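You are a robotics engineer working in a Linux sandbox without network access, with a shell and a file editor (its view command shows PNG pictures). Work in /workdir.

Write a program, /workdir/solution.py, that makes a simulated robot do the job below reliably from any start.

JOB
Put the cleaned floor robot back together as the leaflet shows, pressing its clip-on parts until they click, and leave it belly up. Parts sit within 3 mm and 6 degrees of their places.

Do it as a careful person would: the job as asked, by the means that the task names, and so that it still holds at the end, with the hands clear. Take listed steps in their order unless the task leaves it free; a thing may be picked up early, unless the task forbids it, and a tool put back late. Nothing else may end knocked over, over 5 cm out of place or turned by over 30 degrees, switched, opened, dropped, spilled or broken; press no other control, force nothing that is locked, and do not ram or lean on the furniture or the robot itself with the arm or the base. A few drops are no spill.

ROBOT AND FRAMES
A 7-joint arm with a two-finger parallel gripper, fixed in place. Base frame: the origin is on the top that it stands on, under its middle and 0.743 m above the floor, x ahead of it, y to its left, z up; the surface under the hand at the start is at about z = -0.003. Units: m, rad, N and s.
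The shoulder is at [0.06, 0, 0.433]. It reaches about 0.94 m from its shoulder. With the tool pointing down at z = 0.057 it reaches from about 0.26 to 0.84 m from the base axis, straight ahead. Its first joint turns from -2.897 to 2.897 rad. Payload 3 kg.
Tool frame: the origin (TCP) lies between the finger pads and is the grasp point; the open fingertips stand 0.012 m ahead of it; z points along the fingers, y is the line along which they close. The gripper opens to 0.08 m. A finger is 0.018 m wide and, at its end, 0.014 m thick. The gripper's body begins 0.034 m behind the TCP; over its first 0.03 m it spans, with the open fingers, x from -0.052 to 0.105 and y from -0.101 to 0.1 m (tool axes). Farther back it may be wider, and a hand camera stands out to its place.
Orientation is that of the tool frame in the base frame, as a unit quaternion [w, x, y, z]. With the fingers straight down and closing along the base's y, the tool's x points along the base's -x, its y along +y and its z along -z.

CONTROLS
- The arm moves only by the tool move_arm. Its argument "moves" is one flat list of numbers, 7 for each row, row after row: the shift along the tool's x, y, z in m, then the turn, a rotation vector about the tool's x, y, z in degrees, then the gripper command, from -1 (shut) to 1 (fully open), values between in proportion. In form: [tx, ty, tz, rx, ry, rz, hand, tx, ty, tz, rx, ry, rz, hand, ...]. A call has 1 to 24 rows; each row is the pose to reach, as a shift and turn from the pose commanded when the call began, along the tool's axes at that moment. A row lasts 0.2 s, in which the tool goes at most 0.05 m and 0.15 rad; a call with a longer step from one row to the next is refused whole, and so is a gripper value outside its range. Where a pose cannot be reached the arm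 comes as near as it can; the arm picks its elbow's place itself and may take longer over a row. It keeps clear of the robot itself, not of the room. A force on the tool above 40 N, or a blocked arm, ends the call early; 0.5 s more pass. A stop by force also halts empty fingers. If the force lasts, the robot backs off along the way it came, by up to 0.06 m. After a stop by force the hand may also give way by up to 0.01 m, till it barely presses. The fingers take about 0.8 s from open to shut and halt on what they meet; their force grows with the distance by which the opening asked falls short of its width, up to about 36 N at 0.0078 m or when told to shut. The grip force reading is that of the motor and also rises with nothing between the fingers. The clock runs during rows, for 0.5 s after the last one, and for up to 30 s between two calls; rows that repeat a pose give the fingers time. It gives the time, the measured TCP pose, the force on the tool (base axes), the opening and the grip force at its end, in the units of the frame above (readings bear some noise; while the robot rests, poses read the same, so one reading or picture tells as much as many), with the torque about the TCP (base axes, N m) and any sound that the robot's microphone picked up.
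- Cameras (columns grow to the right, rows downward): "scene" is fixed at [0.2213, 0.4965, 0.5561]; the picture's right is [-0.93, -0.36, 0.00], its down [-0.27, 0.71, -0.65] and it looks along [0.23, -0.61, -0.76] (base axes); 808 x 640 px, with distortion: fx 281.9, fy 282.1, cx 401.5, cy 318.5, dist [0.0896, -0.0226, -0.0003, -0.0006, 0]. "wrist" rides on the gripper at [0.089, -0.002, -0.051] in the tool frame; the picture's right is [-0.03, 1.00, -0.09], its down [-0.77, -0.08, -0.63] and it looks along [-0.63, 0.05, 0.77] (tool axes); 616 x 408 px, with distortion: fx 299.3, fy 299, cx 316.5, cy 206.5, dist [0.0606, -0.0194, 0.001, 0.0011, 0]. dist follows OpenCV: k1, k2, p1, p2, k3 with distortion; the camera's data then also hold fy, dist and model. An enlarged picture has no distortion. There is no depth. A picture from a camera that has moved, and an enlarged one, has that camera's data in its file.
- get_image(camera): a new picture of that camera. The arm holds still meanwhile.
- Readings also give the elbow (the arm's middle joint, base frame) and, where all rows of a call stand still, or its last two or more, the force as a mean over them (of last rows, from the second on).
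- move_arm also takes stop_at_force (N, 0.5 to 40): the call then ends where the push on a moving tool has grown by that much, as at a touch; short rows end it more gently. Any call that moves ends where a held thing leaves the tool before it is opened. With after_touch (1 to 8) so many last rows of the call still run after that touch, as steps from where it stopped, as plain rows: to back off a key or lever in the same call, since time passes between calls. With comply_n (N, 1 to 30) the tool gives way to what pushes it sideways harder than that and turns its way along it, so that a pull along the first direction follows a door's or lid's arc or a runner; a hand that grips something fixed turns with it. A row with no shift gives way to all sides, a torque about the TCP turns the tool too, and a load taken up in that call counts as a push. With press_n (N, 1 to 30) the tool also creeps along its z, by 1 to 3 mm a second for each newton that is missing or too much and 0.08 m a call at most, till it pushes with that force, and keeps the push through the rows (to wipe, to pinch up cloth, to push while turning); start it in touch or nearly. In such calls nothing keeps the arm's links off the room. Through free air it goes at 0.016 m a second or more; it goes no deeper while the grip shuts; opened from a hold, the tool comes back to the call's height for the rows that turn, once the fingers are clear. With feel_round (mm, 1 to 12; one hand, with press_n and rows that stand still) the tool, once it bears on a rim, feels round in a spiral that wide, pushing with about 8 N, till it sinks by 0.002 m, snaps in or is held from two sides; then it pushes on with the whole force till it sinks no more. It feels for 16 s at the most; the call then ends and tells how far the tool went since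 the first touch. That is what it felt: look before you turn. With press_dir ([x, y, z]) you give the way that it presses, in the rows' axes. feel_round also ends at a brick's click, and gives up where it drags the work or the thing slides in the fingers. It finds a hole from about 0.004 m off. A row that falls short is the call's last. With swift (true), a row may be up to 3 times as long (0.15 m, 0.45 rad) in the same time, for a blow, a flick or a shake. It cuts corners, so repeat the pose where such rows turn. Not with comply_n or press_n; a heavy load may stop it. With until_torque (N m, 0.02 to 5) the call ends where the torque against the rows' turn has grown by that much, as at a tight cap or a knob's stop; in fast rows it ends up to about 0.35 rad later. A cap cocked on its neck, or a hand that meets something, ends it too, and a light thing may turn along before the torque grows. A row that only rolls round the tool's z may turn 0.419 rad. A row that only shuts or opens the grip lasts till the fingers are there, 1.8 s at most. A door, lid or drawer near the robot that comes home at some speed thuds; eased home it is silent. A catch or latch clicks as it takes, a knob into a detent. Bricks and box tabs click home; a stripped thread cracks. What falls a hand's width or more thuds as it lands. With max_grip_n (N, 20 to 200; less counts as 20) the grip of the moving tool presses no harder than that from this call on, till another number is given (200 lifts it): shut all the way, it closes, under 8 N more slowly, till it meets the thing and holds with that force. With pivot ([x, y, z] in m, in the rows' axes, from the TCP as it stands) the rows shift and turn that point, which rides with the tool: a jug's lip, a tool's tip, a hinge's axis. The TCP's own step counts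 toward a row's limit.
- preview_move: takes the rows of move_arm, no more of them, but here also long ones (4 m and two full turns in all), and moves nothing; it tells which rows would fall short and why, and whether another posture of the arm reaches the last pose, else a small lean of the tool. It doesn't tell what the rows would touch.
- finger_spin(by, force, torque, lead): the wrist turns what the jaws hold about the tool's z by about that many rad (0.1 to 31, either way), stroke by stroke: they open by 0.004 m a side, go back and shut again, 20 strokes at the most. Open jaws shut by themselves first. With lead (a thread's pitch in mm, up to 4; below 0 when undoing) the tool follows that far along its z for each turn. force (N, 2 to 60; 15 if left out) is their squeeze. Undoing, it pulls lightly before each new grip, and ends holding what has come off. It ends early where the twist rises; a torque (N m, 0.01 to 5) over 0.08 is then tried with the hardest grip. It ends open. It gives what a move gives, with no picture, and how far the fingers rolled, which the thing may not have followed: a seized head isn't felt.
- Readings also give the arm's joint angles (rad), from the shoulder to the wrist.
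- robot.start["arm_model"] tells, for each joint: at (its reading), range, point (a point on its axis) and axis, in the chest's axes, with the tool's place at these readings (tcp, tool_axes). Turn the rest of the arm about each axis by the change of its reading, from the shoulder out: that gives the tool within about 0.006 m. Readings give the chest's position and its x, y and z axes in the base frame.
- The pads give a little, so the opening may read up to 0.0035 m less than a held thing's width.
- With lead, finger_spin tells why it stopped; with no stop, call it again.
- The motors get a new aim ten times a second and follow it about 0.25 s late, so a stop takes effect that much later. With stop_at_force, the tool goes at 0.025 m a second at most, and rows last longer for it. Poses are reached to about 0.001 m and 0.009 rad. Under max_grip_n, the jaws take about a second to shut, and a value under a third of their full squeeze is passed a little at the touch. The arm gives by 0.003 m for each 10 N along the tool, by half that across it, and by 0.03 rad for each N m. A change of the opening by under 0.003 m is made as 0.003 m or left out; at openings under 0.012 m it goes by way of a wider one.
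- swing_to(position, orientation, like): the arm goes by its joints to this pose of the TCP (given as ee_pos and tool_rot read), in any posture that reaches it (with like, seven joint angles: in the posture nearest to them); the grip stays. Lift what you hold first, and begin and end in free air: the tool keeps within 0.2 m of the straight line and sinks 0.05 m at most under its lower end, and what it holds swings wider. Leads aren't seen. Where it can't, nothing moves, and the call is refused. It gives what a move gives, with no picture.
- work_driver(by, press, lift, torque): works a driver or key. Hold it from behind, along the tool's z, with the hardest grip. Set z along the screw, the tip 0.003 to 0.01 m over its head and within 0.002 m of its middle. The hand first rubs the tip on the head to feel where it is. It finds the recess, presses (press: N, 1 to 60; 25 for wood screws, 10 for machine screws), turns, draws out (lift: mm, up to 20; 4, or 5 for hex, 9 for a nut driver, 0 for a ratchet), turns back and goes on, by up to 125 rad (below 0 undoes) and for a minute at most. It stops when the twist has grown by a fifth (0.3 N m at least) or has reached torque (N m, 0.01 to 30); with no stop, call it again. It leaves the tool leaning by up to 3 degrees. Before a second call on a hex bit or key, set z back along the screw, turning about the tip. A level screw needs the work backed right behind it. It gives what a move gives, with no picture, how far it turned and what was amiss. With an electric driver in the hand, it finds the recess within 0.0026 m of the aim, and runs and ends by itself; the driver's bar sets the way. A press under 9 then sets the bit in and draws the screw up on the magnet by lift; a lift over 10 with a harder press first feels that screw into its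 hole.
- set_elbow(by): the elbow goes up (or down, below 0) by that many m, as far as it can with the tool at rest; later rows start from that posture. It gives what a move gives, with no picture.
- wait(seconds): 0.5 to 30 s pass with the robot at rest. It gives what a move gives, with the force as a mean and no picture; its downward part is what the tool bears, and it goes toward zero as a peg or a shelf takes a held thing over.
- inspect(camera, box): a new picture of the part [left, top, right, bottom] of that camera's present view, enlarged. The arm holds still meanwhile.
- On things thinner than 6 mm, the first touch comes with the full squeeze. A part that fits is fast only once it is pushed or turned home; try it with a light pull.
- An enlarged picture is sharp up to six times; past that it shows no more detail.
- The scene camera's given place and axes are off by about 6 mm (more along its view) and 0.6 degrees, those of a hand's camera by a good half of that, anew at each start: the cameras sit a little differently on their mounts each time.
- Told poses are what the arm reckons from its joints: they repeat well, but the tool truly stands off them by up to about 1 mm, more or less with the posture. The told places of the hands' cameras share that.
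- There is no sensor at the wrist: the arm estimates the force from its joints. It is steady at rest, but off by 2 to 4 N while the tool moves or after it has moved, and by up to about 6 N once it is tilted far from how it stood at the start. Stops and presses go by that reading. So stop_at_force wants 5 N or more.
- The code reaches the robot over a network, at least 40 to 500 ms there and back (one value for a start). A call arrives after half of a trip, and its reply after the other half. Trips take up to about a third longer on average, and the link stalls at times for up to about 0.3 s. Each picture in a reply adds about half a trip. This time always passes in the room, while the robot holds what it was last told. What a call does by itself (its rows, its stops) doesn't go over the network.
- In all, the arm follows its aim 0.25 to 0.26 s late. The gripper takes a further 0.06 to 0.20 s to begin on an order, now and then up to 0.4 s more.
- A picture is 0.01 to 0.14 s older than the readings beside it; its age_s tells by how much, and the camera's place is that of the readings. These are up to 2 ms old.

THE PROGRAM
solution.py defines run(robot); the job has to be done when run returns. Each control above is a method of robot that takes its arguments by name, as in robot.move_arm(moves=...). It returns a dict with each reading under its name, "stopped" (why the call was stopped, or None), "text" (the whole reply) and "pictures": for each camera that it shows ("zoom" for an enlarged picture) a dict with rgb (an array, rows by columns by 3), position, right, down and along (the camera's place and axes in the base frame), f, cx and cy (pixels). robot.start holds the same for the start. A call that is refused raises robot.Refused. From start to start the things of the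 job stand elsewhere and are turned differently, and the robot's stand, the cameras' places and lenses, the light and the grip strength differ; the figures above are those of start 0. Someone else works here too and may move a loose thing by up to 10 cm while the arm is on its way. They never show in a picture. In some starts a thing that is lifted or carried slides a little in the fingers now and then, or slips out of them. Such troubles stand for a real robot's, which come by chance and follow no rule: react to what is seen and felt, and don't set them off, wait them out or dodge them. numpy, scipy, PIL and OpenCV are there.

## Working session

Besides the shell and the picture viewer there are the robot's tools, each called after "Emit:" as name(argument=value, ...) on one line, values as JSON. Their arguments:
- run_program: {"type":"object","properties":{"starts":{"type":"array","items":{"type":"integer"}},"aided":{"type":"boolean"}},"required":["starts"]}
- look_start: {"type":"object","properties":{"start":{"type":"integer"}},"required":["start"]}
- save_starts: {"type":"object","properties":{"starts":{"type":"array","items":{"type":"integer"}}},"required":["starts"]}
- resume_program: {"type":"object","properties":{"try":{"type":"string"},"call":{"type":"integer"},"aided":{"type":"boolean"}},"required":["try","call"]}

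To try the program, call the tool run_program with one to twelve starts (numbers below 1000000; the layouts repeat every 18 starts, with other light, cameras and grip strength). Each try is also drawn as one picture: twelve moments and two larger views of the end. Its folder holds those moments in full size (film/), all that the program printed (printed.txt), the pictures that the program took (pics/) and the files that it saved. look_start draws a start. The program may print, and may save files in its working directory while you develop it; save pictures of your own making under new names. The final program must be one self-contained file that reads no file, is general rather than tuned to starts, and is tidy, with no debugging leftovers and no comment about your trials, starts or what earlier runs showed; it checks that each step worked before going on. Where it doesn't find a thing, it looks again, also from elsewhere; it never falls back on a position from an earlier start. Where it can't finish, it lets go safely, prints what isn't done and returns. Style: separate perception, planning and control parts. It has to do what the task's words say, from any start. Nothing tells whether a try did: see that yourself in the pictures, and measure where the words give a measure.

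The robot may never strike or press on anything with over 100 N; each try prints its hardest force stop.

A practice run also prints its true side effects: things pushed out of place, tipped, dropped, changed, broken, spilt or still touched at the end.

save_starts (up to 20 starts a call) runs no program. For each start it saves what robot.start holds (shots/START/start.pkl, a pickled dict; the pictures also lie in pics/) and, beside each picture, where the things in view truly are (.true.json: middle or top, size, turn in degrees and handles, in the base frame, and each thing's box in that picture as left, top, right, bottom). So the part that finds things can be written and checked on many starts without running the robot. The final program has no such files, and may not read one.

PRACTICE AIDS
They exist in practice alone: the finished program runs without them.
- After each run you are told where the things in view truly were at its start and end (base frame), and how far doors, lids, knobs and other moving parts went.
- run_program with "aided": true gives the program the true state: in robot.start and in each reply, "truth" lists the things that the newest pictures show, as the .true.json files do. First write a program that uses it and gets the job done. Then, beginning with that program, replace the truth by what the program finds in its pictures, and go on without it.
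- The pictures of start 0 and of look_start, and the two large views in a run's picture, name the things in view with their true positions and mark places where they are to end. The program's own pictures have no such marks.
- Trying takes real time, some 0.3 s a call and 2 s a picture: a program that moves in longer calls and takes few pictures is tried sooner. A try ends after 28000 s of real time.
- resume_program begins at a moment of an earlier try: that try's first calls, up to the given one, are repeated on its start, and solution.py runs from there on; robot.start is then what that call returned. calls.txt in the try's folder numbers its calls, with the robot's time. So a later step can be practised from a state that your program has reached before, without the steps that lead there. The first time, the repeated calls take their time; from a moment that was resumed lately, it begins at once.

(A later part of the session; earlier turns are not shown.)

```bash
cd /workdir && cat src/c_fitting.py src/d_finding.py
```

```text
# ======================================================================================
# Perception: pictures and model fitting
# ======================================================================================

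def told_pose(picture):
    """The camera's pose as the robot reports it."""
    u, _, vt = np.linalg.svd(np.c_[picture["right"], picture["down"], picture["along"]])
    return frame(picture["position"], u @ vt)


class View:
    """An undistorted picture. `mount` is the shared correction of the camera's told pose,
    `screens` are solids in the base frame that may hide things."""

    def __init__(self, picture, mount, screens=()):
        self.rgb = np.asarray(picture["rgb"])
        self.f, self.centre = picture["f"], np.array([picture["cx"], picture["cy"]])
        self.told, self.mount, self.screens = told_pose(picture), mount, list(screens)
        self._blurred = {}
        self.brightness = np.median(self.tones(1)[::8, ::8])

    @property
    def pose(self):
        return self.told @ self.mount

    def project(self, points):
        """Pixels and depths of points in the base frame."""
        local = transform(inverse(self.pose), points)
        depth = np.maximum(local[..., 2], 1e-6)
        return local[..., :2] / depth[..., None] * self.f + self.centre, depth

    def shows(self, points, screens=()):
        pixels, _ = self.project(points)
        inside = ((pixels > 3) & (pixels < np.array(self.rgb.shape[1::-1]) - 4)).all(1)
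        for solid in (*self.screens, *screens):
            inside[inside] = ~solid.hides(points[inside], self.pose[:3, 3], MM)
        return inside

    def tones(self, blur):
        """Square-root tones, which even out the grain, smoothed by about `blur` pixels."""
        level = int(np.clip(np.round(2 * np.log2(max(blur, 0.5))), -1, 8))
        if level not in self._blurred:
            tones = np.sqrt((self.rgb.astype(np.float32) + 8) / 263)
            self._blurred[level] = cv2.GaussianBlur(tones, (0, 0), 2 ** (level / 2))
        return self._blurred[level]


def sample(image, pixels):
    flat = pixels.reshape(len(pixels), -1, 2).astype(np.float32)
    values = cv2.remap(image, flat, None, cv2.INTER_LINEAR, borderMode=cv2.BORDER_REPLICATE)
    return values.reshape(pixels.shape[:-1] + image.shape[2:])


class EdgeMatch:
    """Picture edges found across the visible edges of a shape, within `reach` metres of them."""
    STEPS = 10

    def __init__(self, view, shape, pose, scale, reach, screens):
        eye = view.pose[:3, 3]
        index, local, weight = shape.seen_from(transform(inverse(pose), eye) / scale)
        points = transform(pose, local * scale)
        keep = view.shows(points, screens)
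        self.view, self.index, self.points = view, index[keep], points[keep]
        self.facing = index
        self.weight = weight[keep]
        if keep.any():
            self._search(shape.samples[self.index], pose, reach)

    def _search(self, rows, pose, reach):
        view = self.view
        pixels, depth = view.project(self.points)
        self.pixel_size = depth / view.f
        along = view.project(self.points + 1e-4 * rows[:, 3:6] @ pose[:3, :3].T)[0] - pixels
        self.weight = self.weight * np.minimum(np.linalg.norm(along, axis=1) * self.pixel_size / 1e-4, 1)
        along = unit(along)
        normal = np.c_[-along[:, 1], along[:, 0]]
        self.in_camera = np.c_[normal, -(normal * (pixels - view.centre)).sum(1) / view.f]
        self.direction = self.in_camera @ view.pose[:3, :3].T

        step = np.maximum(reach / self.STEPS / self.pixel_size, 0.6)
        ticks = np.arange(-self.STEPS - 2, self.STEPS + 3)
        grid = (ticks[:, None, None] * normal[:, None, None]
                + np.array([-3, -1.5, 0, 1.5, 3])[:, None] * along[:, None, None])
        profile = sample(view.tones(0.8 * np.median(step)),
                         pixels[:, None, None] + grid * step[:, None, None, None]).mean(2)
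        change = profile[:, 2:] - profile[:, :-2]
        slope = np.sqrt((change ** 2).mean(2))
        before, middle, after = slope[:, :-2], slope[:, 1:-1], slope[:, 2:]
        peak = (middle >= before) & (middle > after) & (change[:, 1:-1].sum(2) * rows[:, 14:15] <= 0)
        fine = 0.5 * (after - before) / np.maximum(2 * middle - before - after, 1e-9)
        self.offset = (ticks[2:-2] + np.clip(fine, -0.5, 0.5)) * (step * self.pixel_size)[:, None]
        self.strength = (peak * middle ** 2 / (middle ** 2 + 0.015 ** 2)
                         * np.sqrt(middle / (middle.max(1, keepdims=True) + 1e-9)))

    def pull(self, moved, spread):
        """Per sample that has moved by `moved`: how far off its edge is and how sure that is."""
        spread = np.hypot(spread, 0.5 * self.pixel_size)
        gap = self.offset - np.reshape(moved, (-1, 1))
        vote = self.strength * np.exp(-0.5 * (gap / spread[:, None]) ** 2)
        total = vote.sum(1)
        return (vote * gap).sum(1) / (total + 1e-9), total / (total + 0.15), spread


@dataclass
class Fit:
    """A fitted pose; `support` is the share of the visible edges that the pictures bear out,
    `evidence` the length of those less that of the others."""
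    pose: np.ndarray
    scale: float
    support: float = 0.0
    in_sight: float = 0.0
    evidence: float = 0.0
    matches: list = field(default_factory=list)


FLAT = (0.02, 0.02, 0.002, 0.003, 0.003, 0.3)
LEVEL = (0.02, 0.02, 0.0004, 0.002, 0.002, 0.3)
RESTING = (0.02, 0.02, 0.001, 0.05, 0.05, 0.3)
FREE = (0.02, 0.02, 0.01, 0.15, 0.15, 0.3)
ROLLING = (0.02, 0.02, 0.01, 0.0, 0.15, 0.3)
TUMBLED = (0.02, 0.02, 0.02, 0.3, 0.3, 0.3)
IN_JAWS = (0.002, 0.0005, 0.0015, 0.01, 0.05, 0.015)
SLID_IN_JAWS = (0.006, 0.0005, 0.004, 0.01, 0.2, 0.015)
UNMOVED = (0.001, 0.001, 0.0007, 0.003, 0.003, 0.005)
MOUNT_SLACK = (0.004, 0.004, 0.004, 0.008, 0.008, 0.008)
STATION_SLACK = 0.25 * MM


def fit_shape(shape, views, pose, scale, slack=FREE, reaches=(6, 4, 2.5, 1.5, 0.8), screens=(),
              scale_slack=0.0, calibrate=False, pivot=None):
    """Moves a shape's pose till its edges lie on those in the views.

    `slack` is how far the pose may be off along and about the axes of `pivot`, a frame that rides
    with the shape (its own by default); `reaches` are the search widths in mm. With `calibrate` the camera mount shared by the views is corrected too.
    Each place from which pictures were taken may be off a little, as the arm's poses are.
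    """
    places = [tuple(np.round(view.told[:3, 3] / 0.005)) for view in views]
    stations = list(dict.fromkeys(places))
    prior = np.r_[slack, scale_slack, np.array(MOUNT_SLACK) * calibrate,
                  [STATION_SLACK * (len(stations) > 1)] * (3 * len(stations))]
    total = np.zeros(len(prior))
    pivot = pose if pivot is None else pivot
    on_pivot = inverse(pivot) @ pose
    for reach in reaches:
        matches, jacobians = [], []
        for view, place in zip(views, places):
            match = EdgeMatch(view, shape, pose, scale, reach * MM, screens)
            if len(match.index):
                matches.append(match)
                jacobians.append(edge_jacobian(match, pivot, scale, stations.index(place), len(prior)) * prior)
        if not matches:
            return Fit(pose, scale)
        step = np.zeros(len(prior))
        for spread in reach * MM * np.array([0.5, 0.5, 0.4, 0.33, 0.27, 0.22, 0.22]):
            normal, force = np.eye(len(prior)), -(total + step)
            for match, jacobian in zip(matches, jacobians):
                gap, sure, noise = match.pull(jacobian @ step, spread)
                weighted = jacobian.T * (match.weight * sure / noise ** 2 / 8)
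                normal, force = normal + weighted @ jacobian, force + weighted @ gap
            step += np.linalg.solve(normal, force)
        total += step
        step = step * prior
        pivot = pivot @ frame(step[:3], rotation(step[3:6]))
        pose = pivot @ on_pivot
        scale += step[6]
        if calibrate:
            views[0].mount[:] = views[0].mount @ frame(step[7:10], rotation(step[10:13]))
    return judge(shape, views, pose, scale, screens, max(reaches[-1], 1.5))


def edge_jacobian(match, pivot, scale, station, size):
    """How the samples move across their edges with pose, scale, camera mount and station."""
    lever, across = transform(inverse(pivot), match.points), match.direction @ pivot[:3, :3]
    in_camera = transform(inverse(match.view.pose), match.points)
    jacobian = np.zeros((len(lever), size))
    jacobian[:, :13] = np.c_[across, np.cross(lever, across), (lever * across).sum(1) / scale,
                             -match.in_camera, -np.cross(in_camera, match.in_camera)]
    jacobian[:, 13 + 3 * station:16 + 3 * station] = match.direction
    return jacobian


def judge(shape, views, pose, scale, screens=(), reach=1.5):
    """How well the views bear out a shape at a pose."""
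    matches = [EdgeMatch(view, shape, pose, scale, reach * MM, screens) for view in views]
    matches = [match for match in matches if len(match.index)]
    if not matches:
        return Fit(pose, scale)
    found = sum((match.pull(0.0, 0.2 * reach * MM)[1] * match.weight).sum() for match in matches)
    total = sum(match.weight.sum() for match in matches)
    shown = np.concatenate([match.index for match in matches])
    in_sight = max(np.isin(match.facing, shown).mean() for match in matches)
    return Fit(pose, scale, 1.15 * found / total, in_sight, 2.3 * found - total, matches)


# ======================================================================================
# Perception: finding things
# ======================================================================================

UPRIGHT = np.eye(4)


class Chart:
    """Views redrawn on planes parallel to the x-y plane of `ground`, out to `half` either way."""

    def __init__(self, views, ground, half, cell=2 * MM, screens=()):
        self.views, self.ground, self.cell, self.screens = views, ground, cell, screens
        counts = [fft.next_fast_len(int(2 * reach / cell)) for reach in half]
        xs, ys = np.meshgrid(*((np.arange(count) - count / 2) * cell for count in counts))
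        self.points = transform(ground, np.stack([xs, ys, 0 * xs], -1))
        self._edges = {}

    def redraw(self, view, height=0.0):
        """A view's tones on the plane at a height, and where it shows that plane."""
        points = self.points + height * self.ground[:3, 2]
        pixels, depth = view.project(points)
        coarse = points[::3, ::3]
        shown = view.shows(coarse.reshape(-1, 3), self.screens).reshape(coarse.shape[:2])
        shown = cv2.resize(shown.astype(np.float32), depth.shape[::-1]) > 0.99
        return sample(view.tones(0.4 * self.cell * view.f / np.median(depth[::9, ::9])), pixels), shown

    def edges(self, height):
        """The spectrum of the edges at a height; each is a phasor of twice its direction."""
        level = round(height / (2 * self.cell))
        if level not in self._edges:
            total, seen = 0.0, 1e-6
            for view in self.views:
                tones, shown = self.redraw(view, 2 * self.cell * level)
                dx, dy = (cv2.Sobel(tones, -1, *order, scale=0.25) for order in ((1, 0), (0, 1)))
                xx, yy, xy = (cv2.transform(a * b, np.ones((1, 3)) / 3) for a, b in ((dx, dx), (dy, dy), (dx, dy)))
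                total, seen = total + (yy - xx - 2j * xy) * shown / (xx + yy + 0.025 ** 2), seen + shown
            self._edges[level] = fft.fft2(ndimage.gaussian_filter((total / seen).astype(np.complex64), 0.8))
        return self._edges[level]

    def outline(self, shape, scale, lie, side):
        """A lying shape's outline from above or below: the edges at its height, its points and phasors."""
        index, points, weight = shape.seen_from(10 * side * lie[2, :3])
        points, tangents = transform(lie, points * scale), shape.samples[index, 3:6] @ lie[:3, :3].T
        order = np.argsort(points[:, 2])
        height = points[order[np.searchsorted(np.cumsum(weight[order]), weight.sum() / 2)], 2]
        weight = weight * (np.abs(points[:, 2] - height) < 0.015 * scale + 0.03 * np.sin(tilt_of(lie)))
        eye = self.views[0].pose[2, 3] - self.ground[2, 3]
        spokes = points[:, :2] @ (1, 1j) * (eye - height) / (eye - points[:, 2]) / self.cell
        return self.edges(height), spokes, (tangents[:, :2] @ (1, 1j)) ** 2 * weight / weight.sum()

    def candidates(self, shape, scale, yaws, count, lie=UPRIGHT):
        """The likeliest poses of a shape that lies on the ground as at `lie`, turned within a range."""
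        outlines = [self.outline(shape, scale, lie, side) for side in ((1, -1) if shape.solids and lie is UPRIGHT else (1,))]
        turns = int((yaws[1] - yaws[0]) * np.abs(outlines[0][1]).max() / 2) + 1
        best, best_yaw = np.zeros((2, *self.points.shape[:2]), np.float32)
        for yaw in np.linspace(*yaws, turns, endpoint=False):
            spectrum = 0.0
            for (edges, spokes, phasors), share in zip(outlines, (1.0, 0.7)):
                turned, kernel = spokes * np.exp(1j * yaw), np.zeros_like(edges)
                cells = np.rint([turned.imag, turned.real]).astype(int) % np.reshape(best.shape, (2, 1))
                np.add.at(kernel, tuple(cells), share * phasors * np.exp(2j * yaw))
                spectrum = spectrum + edges * fft.fft2(kernel).conj()
            score = fft.ifft2(spectrum).real
            best_yaw[score > best] = yaw
            best = np.maximum(best, score)
        peaks = np.argwhere((best == cv2.dilate(best, np.ones((7, 7)))) & (best > 0.1))
        peaks = sorted(map(tuple, peaks), key=lambda cell: -best[cell])[:count]
        return [frame(self.points[cell], self.ground[:3, :3]) @ frame(yaw=best_yaw[cell]) @ lie for cell in peaks]


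def paint_match(kind, pose, scale, views):
    """How well a part at this pose would have the colour of its kind, from 0 to 1."""
    scores = [0.0]
    for view in views:
        paint = kind.top if unit(view.pose[:3, 3] - pose[:3, 3]) @ pose[:3, 2] > 0.3 else kind.flank
        spots = transform(pose, np.array(list(product(paint.xs, paint.ys, [paint.z]))) * MM * scale)
        shown = spots[view.shows(spots)]
        if 2 * len(shown) >= len(spots):
            tones = sample(view.tones(1), view.project(shown)[0][None])[0]
            colour = tones @ np.exp(2j * np.pi * np.arange(3) / 3) / tones.mean(1)
            traits = np.c_[np.degrees(np.angle(colour)) % 360, np.abs(colour), tones.mean(1) / view.brightness]
            low, high = np.array([paint.hue, paint.saturation, paint.brightness]).T
            miss = (traits - np.clip(traits, low, high)) / (10, 0.06, 0.1)
            scores.append(np.exp(-0.5 * (miss ** 2).sum(1)).mean())
    return max(scores)


def merit(kind, fit, views):
    """How sure it is that a fit shows a part of this kind."""
    return fit.support * (0.6 + 0.4 * paint_match(kind, fit.pose, fit.scale, views)) * min(1, fit.in_sight + 0.5)


@lru_cache(maxsize=None)
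def lies_of(kind, scale):
    """Poses in which a part may have come to rest on the ground, a half right angle apart."""
    lies = [UPRIGHT]
    for x, y, z in product((-1, 0, 1), repeat=3):
        distinct = (x, y) >= (0, 0) if kind.period == np.pi else y == 0
        if distinct and (x or y or z < 0) and (kind is not ROLLER or (y == 0 and z > 0)):
            axes = rotation(swing(unit((x, y + 1e-6, z)), EZ))
            lies.append(frame(-scale * np.r_[(axes @ kind.shape.core)[:2], (kind.shape.extent @ axes[2]).min()], axes))
    return lies


def fit_loosely(kind, views, pose, scale, reaches, screens):
    """A fit in which a part may turn about its core every way that shows."""
    shows = (1, 1, 1, kind is not ROLLER, 1, kind is not CASTER)
    return fit_shape(kind.shape, views, pose, scale, np.multiply(TUMBLED, shows), reaches, screens,
                     pivot=pose @ frame(kind.shape.core * scale))


def sightings(kind, chart, scale, has_room, lies=(UPRIGHT,)):
    """Poses at which the chart may show a part of this kind, with merits, likely ones first."""
    for lie in lies:
        yaws = (0, kind.period if abs(lie[2, 2]) > 0.99 else 2 * np.pi)
        poses = [pose for pose in chart.candidates(kind.shape, scale, yaws, 80, lie) if has_room(kind, pose)][:40]
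        odds = [(0.1 + paint_match(kind, pose, scale, chart.views)) / (rank + 5) for rank, pose in enumerate(poses)]
        for k in np.argsort(odds)[::-1][:6 if lie is UPRIGHT else 3]:
            views = [view for view in chart.views if view.shows(transform(poses[k], kind.shape.samples[::20, :3])).any()]
            fit = fit_shape(kind.shape, views, poses[k], scale, FLAT, (6, 4), chart.screens, pivot=poses[k] @ inverse(lie))
            if len(lies) > 1:
                fit = fit_loosely(kind, views, fit.pose, scale, (6, 4, 3, 2), chart.screens)
            else:
                fit = fit_shape(kind.shape, views, fit.pose, scale, RESTING, (3, 2), chart.screens)
            yield merit(kind, fit, views), fit.pose


def covered(spots, target, radius, views, screens):
    """Which spots a look at a target has dealt with: those next to it and those that its views show well."""
    def shown(points, *solids):
        return sum(view.shows(points, solids) for view in views) > 0

    away = np.linalg.norm((spots - target)[:, :2], axis=1)
    clear = np.all([shown(spots + 0.03 * way) for way in (EX, EY, -EX, -EY)] + [shown(spots, *screens)], 0)
    return (away < 0.03) | (away < radius) & clear


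def find_body(views, middle):
    """The best fit of the body to views from high above a point of the bench."""
    poses = Chart(views, frame(middle), (0.6, 0.6), 3 * MM, World.STAND).candidates(BODY, 0.96, (0, 2 * np.pi), 3)
    fits = [fit_shape(BODY, views, pose, 0.96, FLAT, (10, 7, 5, 3, 2), World.STAND, 0.03) for pose in poses]
    return max(fits, key=lambda fit: fit.support * fit.in_sight, default=Fit(np.eye(4), 1.0))


def print_contrast(poses, views):
    """For poses of the leaflet: how much darker its three black pictures would be than the rest of it."""
    spots = np.array([(x, y, 0) for x, y in (*BLACK_PICTURES, *product((-190, -40, 85, 190), (20, 100, 180)))])
    spots = np.vstack([transform(pose, spots @ LEAFLET_LEAN.T * MM) for pose in poses])
    total, seen = 1e-6, 2e-6
    for view in views:
        shown = view.shows(spots).reshape(len(poses), -1)
        tones = sample(view.tones(4), view.project(spots)[0].reshape(len(poses), -1, 2)).mean(2)
        total, seen = total + tones * shown, seen + shown
    black, rest = np.hsplit(total / seen, [len(BLACK_PICTURES)])
    return 1 - black.max(1) / np.percentile(rest, 20, axis=1)


def find_leaflet(views, world):
    """How sure it is that the views show the leaflet, which stands behind the body, and its pose."""
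    poses = [world.in_body(x, y, -MAT, yaw)
             for x, y, yaw in product(range(-300, 300, 20), range(140, 450, 15), np.arange(-0.5, 0.51, 0.1))]
    fits = [fit_shape(LEAFLET, views, poses[k], 1.0, FLAT, (25, 15, 8, 5, 3), world.STAND + world.hull(), 0.005)
            for k in np.argsort(print_contrast(poses, views))[-8:]]
    sureness = print_contrast([fit.pose for fit in fits], views) + [fit.support * fit.in_sight for fit in fits]
    return sureness.max(), fits[sureness.argmax()].pose


def find_heaps(chart):
    """Pillars that stand for the heaps of red and orange cloth on a chart."""
    seen, red = 0, 0
    for view in chart.views:
        tones, shown = chart.redraw(view, 0.04)
        seen, red = seen + shown, red + shown * (tones[..., 0] > 1.22 * tones[..., 1])
    mask = cv2.morphologyEx((2 * red > seen).astype(np.uint8), cv2.MORPH_CLOSE, np.ones((5, 5)))
    mask = cv2.morphologyEx(mask, cv2.MORPH_OPEN, cv2.getStructuringElement(cv2.MORPH_ELLIPSE, (int(0.055 / chart.cell),) * 2))
    stride = int(0.04 / chart.cell)
    inward = cv2.distanceTransform(mask, cv2.DIST_L2, 3)[::stride, ::stride] * chart.cell
    return [Solid(frame(point), np.array([0.024, 0.024, min(0.04 + depth, 0.12)]), True)
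            for point, depth in zip(chart.points[::stride, ::stride][inward > 0], inward[inward > 0])]


def is_bare(views, pose, half):
    """Whether the bench is plain in a rectangle. None if no view shows all of it."""
    chart = Chart(views, pose, half)
    for view in views:
        tones, shown = chart.redraw(view)
        if shown.all():
            return bool((cv2.morphologyEx(tones, cv2.MORPH_GRADIENT, np.ones((3, 3))).max(2) > 0.06).sum() < 4)
    return None


def fit_level(kind, views, pose, scale, screens):
    """The fit of a part that lies flat. It is slid along its length too, where repeating marks mislead."""
    first = fit_shape(kind.shape, views, pose, scale, LEVEL, (6, 3, 1.5, 0.8), screens)
    slid = sorted((first.pose @ frame(slide * MM * EX) for slide in range(-25, 26, 2) if abs(slide) > 2),
                  key=lambda guess: judge(kind.shape, views, guess, scale, screens, 4).support)
    fits = [fit_shape(kind.shape, views, guess, scale, LEVEL, (2.5, 1.5, 0.8), screens) for guess in slid[-2:]]
    return max([first] + fits, key=lambda fit: fit.support - distance(fit.pose, first.pose))


def fit_resting(kind, views, pose, world, screens):
    """The fit of a part that lies about at a pose. Unless the views clearly show otherwise, it lies flat
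    and, if it is not on the body, with its lowest point on the mat or on the table beside it."""
    scale, ground, on_body = world.scale, world.ground_under(pose), world.over_body(pose)

    def likelihood(fit):
        sunk = ground - transform(fit.pose, kind.shape.extent * scale)[:, 2].min()
        unsupported = 0 if on_body else max(0, min(sunk, abs(sunk - MAT * MM)) - 1.5 * MM)
        leaning = 0.025 if on_body or sunk > 0.5 * MAT * MM else 0.09
        return fit.support - leaning * (tilt_of(fit.pose) > 0.005) - 20 * unsupported

    if tilt_of(pose) > 0.5:
        return fit_loosely(kind, views, pose, scale, (3, 1.5, 0.8), screens)
    level = [fit_level(kind, views, frame((*pose[:2, 3], height), yaw=yaw_of(pose)), scale, screens)
             for height in (ground, pose[2, 3] if on_body else ground - MAT * MM)]
    free = [fit_shape(kind.shape, views, guess, scale, ROLLING if kind is ROLLER else FREE, (reach, 3, 1.5, 0.8), screens)
            for guess, reach in [(pose, 6)] + [(fit.pose, 4) for fit in level]]
    return max(level + free, key=likelihood)


def fit_upright(kind, chart, pose, world):
    """The best fit of a part that lies the right way up, at or near a pose."""
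    guesses = [pose] + chart.candidates(kind.shape, world.scale, (0, kind.period), 3)
    fits = [fit_resting(kind, chart.views, guess, world, chart.screens) for guess in guesses]
    return max(fits, key=lambda fit: merit(kind, fit, chart.views) - 2 * distance(fit.pose, pose))


def fit_tumbled(kind, chart, views, pose, scale, has_room):
    """The best fit of a part that may lie any way up near a pose, to a chart and views from all round.
    Where its outline leaves open which face is its top, the marks on its faces decide."""
    def worth(fit):
        return merit(kind, fit, views) * has_room(kind, fit.pose)

    sighted = sorted(sightings(kind, chart, scale, has_room, lies_of(kind, scale)), key=lambda sighting: -sighting[0])
    fits = []
    for guess, nearer in product([pose] + [guess for _, guess in sighted[:6]], (0, 0.015, -0.015)):
        guess = shifted(guess, nearer * unit(views[0].pose[:3, 3] - guess[:3, 3]))
        fits.append(fit_loosely(kind, views, guess, scale, (9, 6, 4, 2.5, 1.5), chart.screens))
    best, core = max(fits, key=worth), frame(kind.shape.core * scale)
    if kind is ROLLER:
        return best
    fits = [fit_loosely(kind, views, best.pose @ core @ frame(axes=rotation(turn * np.pi / 2)) @ inverse(core), scale,
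                        (5, 3, 1.5, 0.8), chart.screens) for turn in (0 * EX, EX, 2 * EX, -EX, 2 * EY)]
    return max(fits, key=lambda fit: worth(fit) * max(fit.evidence, 1) ** 0.3)


def fit_held(kind, views, tool, held, scale, screens):
    """The fit of a part between the fingers, which may have slid or turned from the pose `held`."""
    def likelihood(fit):
        slide = distance(fit.pose @ inverse(held), tool) + 0.03 * angle_between(fit.pose, tool @ held)
        return fit.support - 3 * slide

    round_part = kind.period < np.pi
    firm, loose = ((*slack[:5], 0.2) if round_part else slack for slack in (IN_JAWS, SLID_IN_JAWS))
    best = fit_shape(kind.shape, views, tool @ held, scale, firm, (2, 1.2, 0.6), screens, pivot=tool)
    needed = likelihood(best) + 0.015
    small = [(x, z, 0, 0) for x, z in product((-5, 0, 5), (0, 4))] + [(0, 0, pitch, 0) for pitch in (0.12, -0.12)]
    small += [(x, 0, 0, 0) for x in (-14, -9, 9, 14) if kind is FILTER]
    small += [(0, z, 0, spin) for z, spin in product((0, 4), (0.2, -0.2, 0.45, -0.45)) if round_part]
    large = list(product((0, -9, 9), (1, 8), (0, 0.2, -0.2, 0.45, -0.45), [0]))
    for rank, (x, z, pitch, spin) in enumerate(small + large):
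        if rank >= len(small) and best.support > 0.85:
            break
        pivot = tool @ frame((x * MM, 0, z * MM), rotation((0, pitch, spin)))
        fit = fit_shape(kind.shape, views, pivot @ held, scale, loose, (5, 3, 1.5, 0.8), screens, pivot=pivot)
        if likelihood(fit) > needed:
            best, needed = fit, likelihood(fit)
    return best


def chevron_side(pose, scale, views):
    """Above zero if the chevrons on top of the roller point along its y, else below."""
    chart = Chart(views, pose, (0.064, 0.008), 0.5 * MM)
    slant = fft.ifft2(chart.edges(28 * MM * scale)).imag[2:-2]
    return -(slant * np.linspace(-1, 1, slant.shape[1])).mean()
```

```bash
cd /workdir && cat dev/ed.py dev/r1.py build.py; ls dev; ls; ls runs 2>/dev/null | tail -30
```

```text
def sub(f,a,b,n=1):
    s=open(f).read(); assert s.count(a)>=1,(f,a); open(f,'w').write(s.replace(a,b) if n==0 else s.replace(a,b,n))
def span(f,a,b,new):
    s=open(f).read(); i=s.index(a); j=s.index(b,i+1) if b else len(s); open(f,'w').write(s[:i]+new+s[j:])
A,B,C,D,E_,F,G=('/workdir/src/'+n+'.py' for n in ('a_geometry','b_models','c_fitting','d_finding','e_planning','f_control','g_job'))
exec(open('/workdir/dev/ck.py').read())
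import time
R=[]
for run in sys.argv[1:]:
  for job,part,A,B,n in picks(run):
    w=job.world; sc=job.scout; sc.face=lambda *a:True; k=part.kind; t=time.time()
    job.camera.picture_of=lambda *a:A
    if not sc.examine(part): print(run,n,k.name,'LOST'); continue
    e1=err(job,k,part.pose); job.camera.picture_of=lambda *a:B
    try: sc.confirm(part,A)
    except Trouble: print('moved',end=' ')
    e2=err(job,k,part.pose); tt=min((t for t in job.known if t['name']==k.name),key=lambda t:np.linalg.norm(part.pose[:3,3]-t['centre']))['tilt']
    R.append(np.r_[e1,e2])
    if max(np.linalg.norm(e1[:3]-(0,0,1))/4,np.linalg.norm(e2[:3]-(0,0,1))/2.5)>1 or (abs(e2[4]-tt)>2.5 and k is not ROLLER): print(run,n,k.name,e1,e2,'true tilt',tt,'%.1fs'%(time.time()-t))
R=np.array(R); print(len(R),R.mean(0),R.std(0))
import sys,glob,re
src=''.join(open(f).read() for f in sorted(glob.glob('/workdir/src/[a-z]_*.py')))
if len(sys.argv)>1:
    src+='\n\n'+'\n'.join(open(f'/workdir/dev/{n}.py').read() for n in sys.argv[1:] if '/' not in n)
    src+='\nRESUME=%r\n'%next(('/workdir/'+n for n in sys.argv[1:] if '/' in n),None)
else:
    src=''.join(l for l in src.splitlines(True) if not l.rstrip().endswith('# DEV'))
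compile(src,'solution.py','exec');open('/workdir/solution.py','w').write(src);print(len(src.splitlines()),'lines')
aid.py
aided.py
ck.py
devlog.py
ed.py
l1.py
l2.py
m1.py
m2.py
m3.py
m4.py
meas.py
mount7.npy
p1.py
p2.py
p3.py
p4.py
plot.py
r1.py
r2.py
rep.py
show.py
slides.py
sv.py
t1.py
t2.py
t3.py
topple.py
truth.py
u1.py
u2.py
util.py
x1.py
x2.py
xlib.py
all.txt
build.py
dev
lg
m0.png
m1.png
m2.png
o1.txt
o2.txt
pics
runs
shots
solution.py
src
src_020
src_025
src_026
src_028
start0
v.png
v0.png
v1.png
v2.png
022_start0
022_start50
023_start41
023_start44
023_start49
024_start49
025_start10
025_start11
025_start12
025_start13
025_start15
025_start16
025_start17
025_start2
025_start4
025_start6
025_start7
025_start8
026_start10
026_start12
026_start4
027_start13
028_start12
028_start13
028_start55
028_start56
028_start57
028_start62
028_start68
028_start69
```

```bash
cd /workdir && cat src/e_planning.py
```

```text
# ======================================================================================
# Planning: reach, clearance, routes, viewpoints and grasps
# ======================================================================================

FULL_OPENING = 0.08
TIP_AHEAD = 12 * MM
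HOVER = 28.0
TURNING_COST = 3.5
DOWN = np.diag([-1.0, 1.0, -1.0])
PALM = [block((-22, 22), (-102, 102), (-50, -34)), block((-33, 33), (-102, 102), (-110, -50)),
        block((-53, -30), (-18, 18), (-88, -46)), block((72, 112), (-20, 20), (-88, -44)),
        block((30, 90), (-14, 14), (-115, -75)),
        Solid(frame((0, 0, -0.16)), np.array([0.055, 0.055, 0.05]), True)]


def fingers(opening):
    """The fingers in the tool frame: each is a tip and a shank that slants outward."""
    solids = []
    for side in (-1, 1):
        pad = frame((0, side * opening / 2, 0))
        shank = frame(np.array([0, side * 13.5, -21]) * MM, rotation(EX * side * 0.5))
        solids += [block((-9, 9), (0, side * 14.5), (-9, 12)).placed(pad),
                   Solid(pad @ shank, np.array([10, 7.5, 16]) * MM)]
    return solids


PALM_SKIN = skin(PALM, 0.014)


@lru_cache(maxsize=None)
def finger_skin(opening):
    return skin(fingers(opening), 0.005)


class Kinematics:
    """Joint angles for poses of the tool, from the robot's own arm model. Besides the plain,
    elbow-up posture there are two with the wrist turned over, which reach close to the base."""
    PLAIN, POSTURES = 0.0, (0.0, 2.6, -2.6)
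    EASE = np.array([1, 1, 0.5, 1, 0.3, 1, 1])

    def __init__(self, start):
        model = start["arm_model"]
        chest = frame(start["chest position"], np.array(start["chest axes"]).T)
        self.at = np.array(model["at"])
        self.points, self.axes = transform(chest, model["point"]), unit(model["axis"]) @ chest[:3, :3].T
        self.tool = chest @ frame(model["tcp"], np.array(model["tool_axes"]).T)
        self.shoulder = self.points[0] * (1, 1, 0)
        self.low, self.high = (np.array(model["range"]) + (0.1, -0.1)).T
        self.low[[1, 3]] = -0.6, 0.62
        self.middle_roll = -(self.low[6] + self.high[6]) / 2

    def chain(self, joints):
        """The tool's pose, and a point and the axis of every joint."""
        turn, shift, points, axes = np.eye(3), np.zeros(3), [], []
        for point, axis, angle in zip(self.points, self.axes, joints - self.at):
            points.append(turn @ point + shift)
            axes.append(turn @ axis)
            turn = turn @ rotation(axis * angle)
            shift = points[-1] - turn @ point
        return frame(shift, turn) @ self.tool, np.array(points), np.array(axes)

    def solve(self, pose, posture=PLAIN):
        """Joint angles for a pose, or None if it is out of easy reach in that posture."""
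        radius, azimuth, *_, roll = self.to_polar(pose)
        if posture and radius > 0.45:
            return None
        low, high = self.low.copy(), self.high.copy()
        play = 0.2 if posture else 0.8
        low[4], high[4] = posture - play, posture + play
        if posture:
            radius, roll = radius + 0.17, self.middle_roll + wrap(roll + posture - self.middle_roll)
        joints = np.array([azimuth, 1.6 * radius - 0.2, 0, 3.4 - 2.5 * radius, posture, 0.5 * (not posture), -roll])
        miss = np.inf
        for count in range(20):
            joints = np.clip(joints, low, high)
            tool, points, axes = self.chain(joints)
            error = np.r_[pose[:3, 3] - tool[:3, 3], 0.3 * rotation_vector(pose[:3, :3] @ tool[:3, :3].T)]
            before, miss = miss, np.linalg.norm(error)
            if miss < MM:
                return joints
            if count > 4 and miss > 0.9 * before:
                break
            jacobian = np.r_[np.cross(axes, tool[:3, 3] - points).T, 0.3 * axes.T] * self.EASE
            step = self.EASE * (jacobian.T @ np.linalg.solve(jacobian @ jacobian.T + 1e-4 * np.eye(6), error))
            joints = joints + step * min(1, 0.5 / np.abs(step).max())
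        return None

    def forearm(self, joints):
        """Points along the middle of the links from the elbow to the hand."""
        points = self.chain(joints)[1]
        return np.vstack([np.linspace(points[3], points[5], 8), points[6] + 0.5 * (points[5] - points[6])])

    def to_polar(self, pose):
        """The tool's radius, azimuth and height, its lean (two values) and its roll."""
        x, y, z = pose[:3, 3] - self.shoulder
        azimuth = np.arctan2(y, x)
        axes = rotation(-EZ * azimuth) @ pose[:3, :3]
        lean = swing(-EZ, axes[:, 2])
        roll = yaw_of(rotation(-lean) @ axes @ DOWN)
        return np.array([np.hypot(x, y), azimuth, z, *lean[:2], self.middle_roll + wrap(roll - self.middle_roll)])

    def from_polar(self, polar):
        radius, azimuth, z, *lean, roll = polar
        turn = rotation(EZ * azimuth)
        return frame(self.shoulder + turn @ (radius, 0, z), turn @ rotation((*lean, 0)) @ rotation(EZ * roll) @ DOWN)


@dataclass(eq=False)
class Grasp:
    """The tool's pose in the part's frame, before the jaws shut (`entry`) and once they have drawn
    the part between them (`pose`), with the width held and the opening on the way in.
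    `rest` is the pose, seen from its place, in which the part can be set down from this grasp."""
    entry: np.ndarray
    pose: np.ndarray
    width: float
    opening: float
    seats: bool
    cost: float
    rest: np.ndarray
    crowding: float = 0.0

    def swept(self, pose):
        """Sets of points that the fingers pass as they shut on a part at a pose."""
        half_shut = round((self.opening + self.width) / 2, 3)
        return [transform(pose @ self.entry, finger_skin(half_shut)),
                transform(pose @ self.pose, finger_skin(round(self.width, 3)))][:1 + (angle_between(self.entry, self.pose) < 0.1)]


def tool_on_part(grip, scale, place=(0, 0), turn=0.0, pitch=0.0):
    lowest = TIP_AHEAD * np.cos(pitch) + 9 * MM * abs(np.sin(pitch))
    axes = rotation(EZ * (grip.closing + turn - np.pi / 2)) @ DOWN @ rotation(EY * pitch)
    return frame(np.array([*place, grip.tip]) * MM * scale + lowest * EZ, axes)


@lru_cache(maxsize=None)
def grasps_of(kind, scale):
    """All grasps of a kind of part, the plainest first. To reach farther or to keep clear of things,
    the hand may be pitched, come down off centre, or lean round the roller's axle. To seat a part held
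    off centre, the camera has to face its nearer end."""
    grasps, axle = [], frame(ROLLER_AXLE * MM * scale * EZ)
    dodges = [(aside, 0) for aside in (0, 0.008, -0.008, 0.016, -0.016)]
    dodges += [(0, lean) for lean in (0.15, -0.15, 0.3, -0.3, 0.42, -0.42) if kind is ROLLER]
    for rank, grip in enumerate(kind.grips):
        width = grip.width * MM * scale
        for place, turn, pitch, (aside, lean) in product(grip.places, (0, np.pi), np.radians(range(-50, 51, 10)), dodges):
            pose = tool_on_part(grip, scale, place, turn, pitch)
            entry = axle @ frame(axes=rotation(EX * lean)) @ inverse(axle) @ pose @ frame(aside * EY)
            seats = grip.seats and pitch == 0 and pose[:2, 0] @ place >= 0
            cost = 0.1 * min(rank, 1) + (not seats) * (1 + 0.005 * np.hypot(*place)) + abs(pitch) + 2 * abs(lean) + 50 * abs(aside)
            if width + 2 * abs(aside) < FULL_OPENING - 0.003:
                grasps.append(Grasp(entry, pose, width, width + 2 * abs(aside), seats, cost, UPRIGHT))
    return sorted(grasps, key=lambda grasp: grasp.cost)


def ways_to_turn(shape, scale, axis):
    """Poses on the ground that a part can be brought into by turning it about an axis, and a cost for how
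    far from upright it then comes to rest. If the axis runs from top to bottom, it is to be stood on end."""
    angles, poses, costs = np.radians(range(-180, 180, 10)), [], []
    for goal in [0 * EY] if abs(axis[2]) < 0.5 else [EY * np.pi / 2, -EY * np.pi / 2]:
        turns = [rotation(goal) @ rotation(axis * angle) for angle in angles]
        feet = [shape.extent[(shape.extent @ turn[2]).argmin()] for turn in turns]
        heights = np.array([turn[2] @ (shape.mass_centre - foot) for turn, foot in zip(turns, feet)])
        for k, (angle, turn, foot) in enumerate(zip(angles, turns, feet)):
            k += int(np.sign(angle))
            while way := heights.take((k - 1, k, k + 1), mode="wrap").argmin() - 1:
                k += way
            poses.append(frame(scale * (rotation(goal) @ foot * (1, 1, 0) - turn @ foot), turn))
            costs.append(0.5 * (abs(angles.take(k, mode="wrap")) + np.linalg.norm(goal)) + 0.3 * abs(angle))
    return np.array(poses), np.array(costs)


def righted(poses, costs, tool, width):
    """The cheapest of these poses of a part with the tool on it, raised till the hand is clear of the ground."""
    ups = (poses @ tool)[:, 2]
    palm, tips = ((points @ ups[:, :3].T).min(0) + ups[:, 3] for points in (PALM_SKIN, finger_skin(width)))
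    lifts = np.maximum(0, np.maximum(0.012 - palm, 0.002 - tips))
    costs = np.where((ups[:, 2] < 0.02) & (lifts < 0.035), costs + 25 * lifts, np.inf)
    return shifted(poses[costs.argmin()], lifts[costs.argmin()] * EZ), costs.min()


@lru_cache(maxsize=None)
def turning_grasps_of(kind, scale):
    """Grasps from all sides, as a tumbled part needs them; those that right it farthest come first."""
    grasps, solids = [], [solid.placed(UPRIGHT, scale) for solid in kind.shape.solids]
    for handle in kind.handles:
        width, ways = round(handle.width * MM * scale, 3), ways_to_turn(kind.shape, scale, handle.axis)
        for point, flip, pitch, (x, z) in product(product(handle.xs, handle.ys, handle.zs), (0, np.pi),
                                                  np.radians(range(0, 360, 12)), ((0, 2), (0, 7), (6, 6), (-6, 6))):
            axes = rotation(swing(EY, handle.axis)) @ rotation(EY * pitch) @ rotation(EZ * flip)
            tool = frame(np.array(point) * MM * scale, axes) @ frame((-x * MM, 0, -z * MM))
            if (clearance(transform(tool, PALM_SKIN), solids, 0.005) > 0.004
                    and clearance(transform(tool, finger_skin(round(width + 0.003, 3))), solids, 0.001) > 0.0005):
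                rest, cost = righted(*ways, tool, width)
                grasps.append(Grasp(tool, tool, width, width, False, TURNING_COST + cost + 0.02 * (abs(x) + z), rest))
    return sorted(grasps, key=lambda grasp: grasp.cost)


def deepest(kind, tool, width, scale):
    """The height to which a part can be lowered into its seat with the tool at this pose on it."""
    tips = transform(tool, finger_skin(round(width, 3))) / scale / MM
    inside_dust_box = kind is MESH and np.abs(tips[:, 1]).max() < 19
    return kind.home if inside_dust_box else max(kind.home, kind.floor + 1.2 - tips[:, 2].min())


def steps_between(corners, longest):
    """Joint angles along straight legs, no further apart than `longest`, without the first."""
    for start, end in zip(corners, corners[1:]):
        if np.abs(end - start).max() > 0.01:
            yield from np.linspace(start, end, int((np.abs(end - start) / longest).max()) + 2)[1:]


def backed_off(pose, length):
    return shifted(pose, -length * pose[:3, 2])


@dataclass
class Stance:
    """A pose of the tool with the joint angles by which to reach it."""
    pose: np.ndarray
    joints: np.ndarray


class Planner:
    APPROACH = 0.045
    FOREARM_RADIUS = 0.065
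    DEAREST = 8.0

    def __init__(self, start, world, camera_in_tool):
        self.kinematics, self.world, self.camera_in_tool = Kinematics(start), world, camera_in_tool

    def obstacles(self, *without, ground=-np.inf):
        """All solids but those of some parts. `ground` is the bench's height, which is the table's or the mat's."""
        world, mat = self.world, self.world.body[2, 3]
        bench = Solid(frame((0, 0, np.clip(ground, mat - MAT * MM, mat) - 0.5)), np.array([2, 2, 0.5]))
        return world.around(*without) + world.heaps + [bench]

    def forearm_clearance(self, joints):
        points = self.kinematics.forearm(joints)
        obstacles = self.world.tall() if points[:, 2].min() > 0.2 else self.obstacles(ground=np.inf)
        return clearance(points, obstacles, 0.1) - self.FOREARM_RADIUS

    def stance(self, *poses, postures=Kinematics.POSTURES):
        """A stance at the first pose from which the others are within reach too, or None."""
        for posture in postures:
            for pose in poses[::-1]:
                joints = self.kinematics.solve(pose, posture)
                if joints is None or self.forearm_clearance(joints) < 0:
                    break
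            else:
                return Stance(poses[0], joints)
        return None

    def stance_at(self, joints):
        return Stance(self.kinematics.chain(joints)[0], joints)

    def detours(self, start, goal):
        """Lists of joint angles to pass on the way, from none to a high arc near the base."""
        kinematics = self.kinematics
        yield []
        ends = [kinematics.to_polar(kinematics.chain(joints)[0]) for joints in (start, goal)]
        postures = [min(kinematics.POSTURES, key=lambda p: abs(p - joints[4])) for joints in (start, goal)]
        for height in max(end[2] for end in ends) + np.arange(0, 0.36, 0.03):
            raised = [kinematics.solve(kinematics.from_polar(np.r_[end[:2], min(height, 0.2 if p else 1), end[3:]]), p)
                      for end, p in zip(ends, postures)]
            yield from ([raised[0]], [raised[1]], raised)
            for outermost in (0.7, 0.4):
                upright = [kinematics.solve(kinematics.from_polar(
                    (np.clip(end[0], 0.36, outermost), end[1], height, 0, 0, np.clip(end[5], -1.9, 3.4)))) for end in ends]
                yield from (upright, [raised[0], *upright], [*upright, raised[1]], [raised[0], *upright, raised[1]])

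    def route(self, start, goal, opening, load=None, without=None):
        """Stances that lead from the joint angles `start` to the stance `goal`, as low as is clear
        for the hand and for the points of its load. None if there is no clear way."""
        obstacles = self.obstacles(without)
        points = np.vstack([PALM_SKIN, finger_skin(round(opening, 3))[::3]] + ([] if load is None else [load]))

        def room(joints):
            hand = transform(self.kinematics.chain(joints)[0], points)
            return min(clearance(hand, obstacles), self.forearm_clearance(joints) + 0.01)

        wanted = min(room(start), room(goal.joints))
        wanted -= 0.3 * abs(wanted) + MM
        best, most = None, min(0.0, wanted)
        for vias in self.detours(start, goal.joints):
            if any(via is None for via in vias):
                continue
            corners, least = [start, *vias, goal.joints], np.inf
            for joints in steps_between(corners, np.array([0.06, 0.04, 0.06, 0.06, 0.15, 0.1, 0.2])):
                least = min(least, room(joints))
                if least < most:
                    break
            else:
                best, most = corners, least
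                if least >= wanted:
                    break
        if best is None:
            return None
        stops = list(steps_between(best, np.array([1.2, 1.2, 2, 2, 7, 2, 7])))[:-1]
        return [self.stance_at(joints) for joints in stops] + [goal]

    def aim(self, target, heading, slant, away):
        """The tool's pose that has the camera look at a target, `slant` off the vertical."""
        axes = rotation(EZ * heading) @ rotation(-EY * slant) @ np.c_[EY, EX, -EZ]
        return frame(target - away * axes[:, 2], axes @ rotation(-EX * 0.12)) @ inverse(self.camera_in_tool)

    def bearing(self, point):
        return self.kinematics.to_polar(frame(point, DOWN))[1]

    def spots_to_search(self, on_body):
        """A grid of points just above the bench within reach, and above the body if asked for."""
        world, spots = self.world, []
        for x, y in product(range(-700, 701, 50), range(-450, 451, 50)):
            place = world.in_body(x, y, 0)
            spot = np.r_[place[:2, 3], world.ground_under(place) + 0.015]
            if (np.linalg.norm(spot - self.kinematics.shoulder) < 0.92 and (on_body or not world.over_body(place))
                    and not any(solid.hides(spot[None], spot + EZ, 0.015)[0] for solid in world.tall())):
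                spots.append(spot)
        return np.array(spots)

    def viewpoints(self, points, away=0.22, veer=0.0, slants=(0.25, 0.5, 0, 0.75)):
        """Clear stances from which the camera sees all these points. If it can, it looks away from
        the base, turned by `veer`."""
        target, obstacles = points.mean(0), self.obstacles()
        heading = self.bearing(target) + veer
        hand = np.vstack([PALM_SKIN, finger_skin(FULL_OPENING)])
        for farther, slant, turn in product((0, 0.08, 0.2), slants, (0, 0.8, -0.8, 1.5, -1.5, 2.3, -2.3, 3.1)):
            pose = self.aim(target, heading + turn, slant, away + farther)
            eye = (pose @ self.camera_in_tool)[:3, 3]
            if any(solid.hides(points, eye).any() for solid in self.world.tall()):
                continue
            stance = self.stance(pose)
            lowest = transform(pose, hand)[:, 2].min() - self.world.body[2, 3]
            if stance and lowest > 0.08 and clearance(transform(pose, hand), obstacles) > 0.025:
                yield stance

    def lifted(self, pose, height, opening):
        """A pose higher up: straight above or, where something overhangs the hand, back along the tool."""
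        above = shifted(pose, height * EZ)
        hand = transform(above, np.vstack([PALM_SKIN, finger_skin(round(opening, 3))]))
        return above if clearance(hand, self.world.tall()) > 0.008 else backed_off(pose, height / max(-pose[2, 2], 0.7))

    def crowding(self, pose, opening, obstacles, swept=()):
        """A cost for how near the hand comes to things on its straight way to a pose, and at the
        further points `swept` that its fingers pass as they shut."""
        way = [backed_off(pose, length) for length in np.linspace(0, self.APPROACH, 4)]
        palm = clearance(np.vstack([transform(step, PALM_SKIN) for step in way[::3]]), obstacles, 0.012)
        tips = clearance(np.vstack([*swept, *(transform(step, finger_skin(opening)) for step in way)]), obstacles, 0.004)
        return 2 * (1 - palm / 0.012) ** 2 + (1 - tips / 0.004) ** 2

    def choose_grasp(self, part, pose, dearest=DEAREST, without=()):
        """The best grasp of a part that lies at a pose, or None."""
        kind, scale, best = part.kind, self.world.scale, None
        obstacles = [solid for solid in self.obstacles(part, *without, ground=self.world.foot_of(kind, pose))
                     if solid.distance_from(pose[:3, 3]) < 0.3]

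        def grasps():
            yield from grasps_of(kind, scale) if tilt_of(pose) < 1.2 else ()
            yield from turning_grasps_of(kind, scale) if dearest > TURNING_COST else ()

        for grasp in grasps():
            tool = pose @ grasp.entry
            stance = (grasp.cost < dearest and tool[2, 2] < -0.5 and clearance(transform(tool, PALM_SKIN), obstacles, MM) > 0
                      and self.stance(backed_off(tool, self.APPROACH), tool))
            if not stance:
                continue
            failures = sum(np.allclose(grasp.entry[:3, 2:], failed.entry[:3, 2:]) for failed in part.mishaps if pose is part.pose)
            cost = grasp.cost + 0.03 * abs(stance.joints[6]) + 0.05 * abs(stance.joints[4]) + 0.3 * failures ** 2
            for spare, unease in ((0.016, 0), (0.009, 0.15), (0.005, 0.4)):
                opening = round(min(grasp.opening + spare, FULL_OPENING), 3)
                crowding = self.crowding(tool, opening, obstacles, grasp.swept(pose))
                if cost + unease + crowding < dearest and (not grasp.seats or self.choose_seat(part, grasp.pose)):
                    dearest = cost + unease + crowding
                    best = replace(grasp, opening=opening, cost=dearest, crowding=crowding)
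        return best

    def neighbours(self, part, grasp):
        """The loose parts that the fingers come close to in a grasp."""
        tips = transform(part.pose @ grasp.entry, finger_skin(grasp.opening))
        return [other for other in self.world.parts if other is not part and not other.seat
                and clearance(tips, self.world.solids_of(other.kind.shape, other.pose)) < 0.006]

    def blocker(self, part, grasp):
        """The loose part, if any, that has to make way before the hand can get at this one."""
        if grasp and grasp.crowding < 0.9 / (1 + 2 * len(part.mishaps)):
            return None
        others = [other for other in self.world.parts if other is not part and not other.seat]
        eased = others and self.choose_grasp(part, part.pose, grasp.cost - 0.6 * grasp.crowding if grasp else self.DEAREST, others)
        if not eased:
            return None
        return max(others, key=lambda other: self.crowding(
            part.pose @ eased.entry, eased.opening, self.world.solids_of(other.kind.shape, other.pose), eased.swept(part.pose)))

    def choose_seat(self, part, tool):
        """The free seat (x, y, turn) that is easiest to fill with the tool at this pose on a part."""
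        kind, obstacles = part.kind, self.obstacles(part)
        best, least = None, np.inf
        turns = [0] if kind is ROLLER else np.arange(0, 6.28, kind.period)
        for (x, y, yaw), turn in product(self.world.free_seats(kind), turns):
            above, lowest = (self.world.in_body(x, y, z, yaw + turn) @ tool for z in (kind.entry + HOVER, kind.home))
            stance = self.stance(above, lowest)
            room = clearance(transform(lowest, PALM_SKIN), obstacles, 0.02)
            if stance and room > 0.004:
                cost = 0.1 * abs(stance.joints[4]) + 0.05 * abs(stance.joints[6]) - 30 * room + distance(above, part.pose)
                if cost < least:
                    best, least = (x, y, yaw + turn), cost
        return best

    def choose_push(self, part, seat, joints):
        """The tool's pose on a part in its seat from which to press it, nearest to these joint angles."""
        push, obstacles, options = part.kind.push, self.obstacles(part), []
        for turn in np.arange(0, 6.28, np.pi if push.width else np.pi / 4):
            tool = tool_on_part(push, self.world.scale, turn=turn)
            lowest = self.world.in_seat(seat, part.kind.home) @ tool
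            stance = self.stance(backed_off(part.pose @ tool, 0.01), lowest)
            if stance:
                crowding = self.crowding(backed_off(lowest, 0.002), round(push.width * MM, 3), obstacles)
                options.append((3 * crowding + np.abs(stance.joints - joints).sum(), tool))
        return min(options, key=lambda option: option[0], default=(0, None))[1]

    def free_places(self, part, away_from=None):
        """Poses on the bench, the nearest first, at which a part would lie clear of all else."""
        world, obstacles = self.world, self.obstacles(part)[:-1]
        points = skin(world.solids_of(part.kind.shape, np.eye(4)), 0.02)
        grid = [frame((x, y, world.body[2, 3])) for x, y in product(np.arange(-0.9, 0.9, 0.025), repeat=2)
                if cv2.pointPolygonTest(world.bench, (x, y), True) > 0.02
                and 0.3 < np.hypot(*((x, y) - self.kinematics.shoulder[:2])) < 0.72]
        if away_from:
            grid = [place for place in grid if distance(place, away_from.pose) > 0.25]
        for place in sorted(grid, key=lambda place: distance(place, part.pose)):
            for turn in np.radians(sorted(range(-150, 181, 30), key=abs)) if clearance(place[None, :3, 3], obstacles) > 0.025 else ():
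                pose = place @ frame(yaw=yaw_of(part.pose) + turn)
                if clearance(transform(pose, points), obstacles) > 0.018:
                    yield pose

    def allows_regrasp(self, part, grasp, pose):
        """Whether a part held so can be set down at a pose, and from there be taken to its seat."""
        tool = pose @ grasp.rest @ grasp.pose
        return bool(self.stance(shifted(tool, 0.03 * EZ), tool, backed_off(tool, self.APPROACH))
                    and self.crowding(tool, round(grasp.width + 0.008, 3), self.obstacles(part)) < 0.3
                    and self.choose_grasp(part, pose, 0.7))
```

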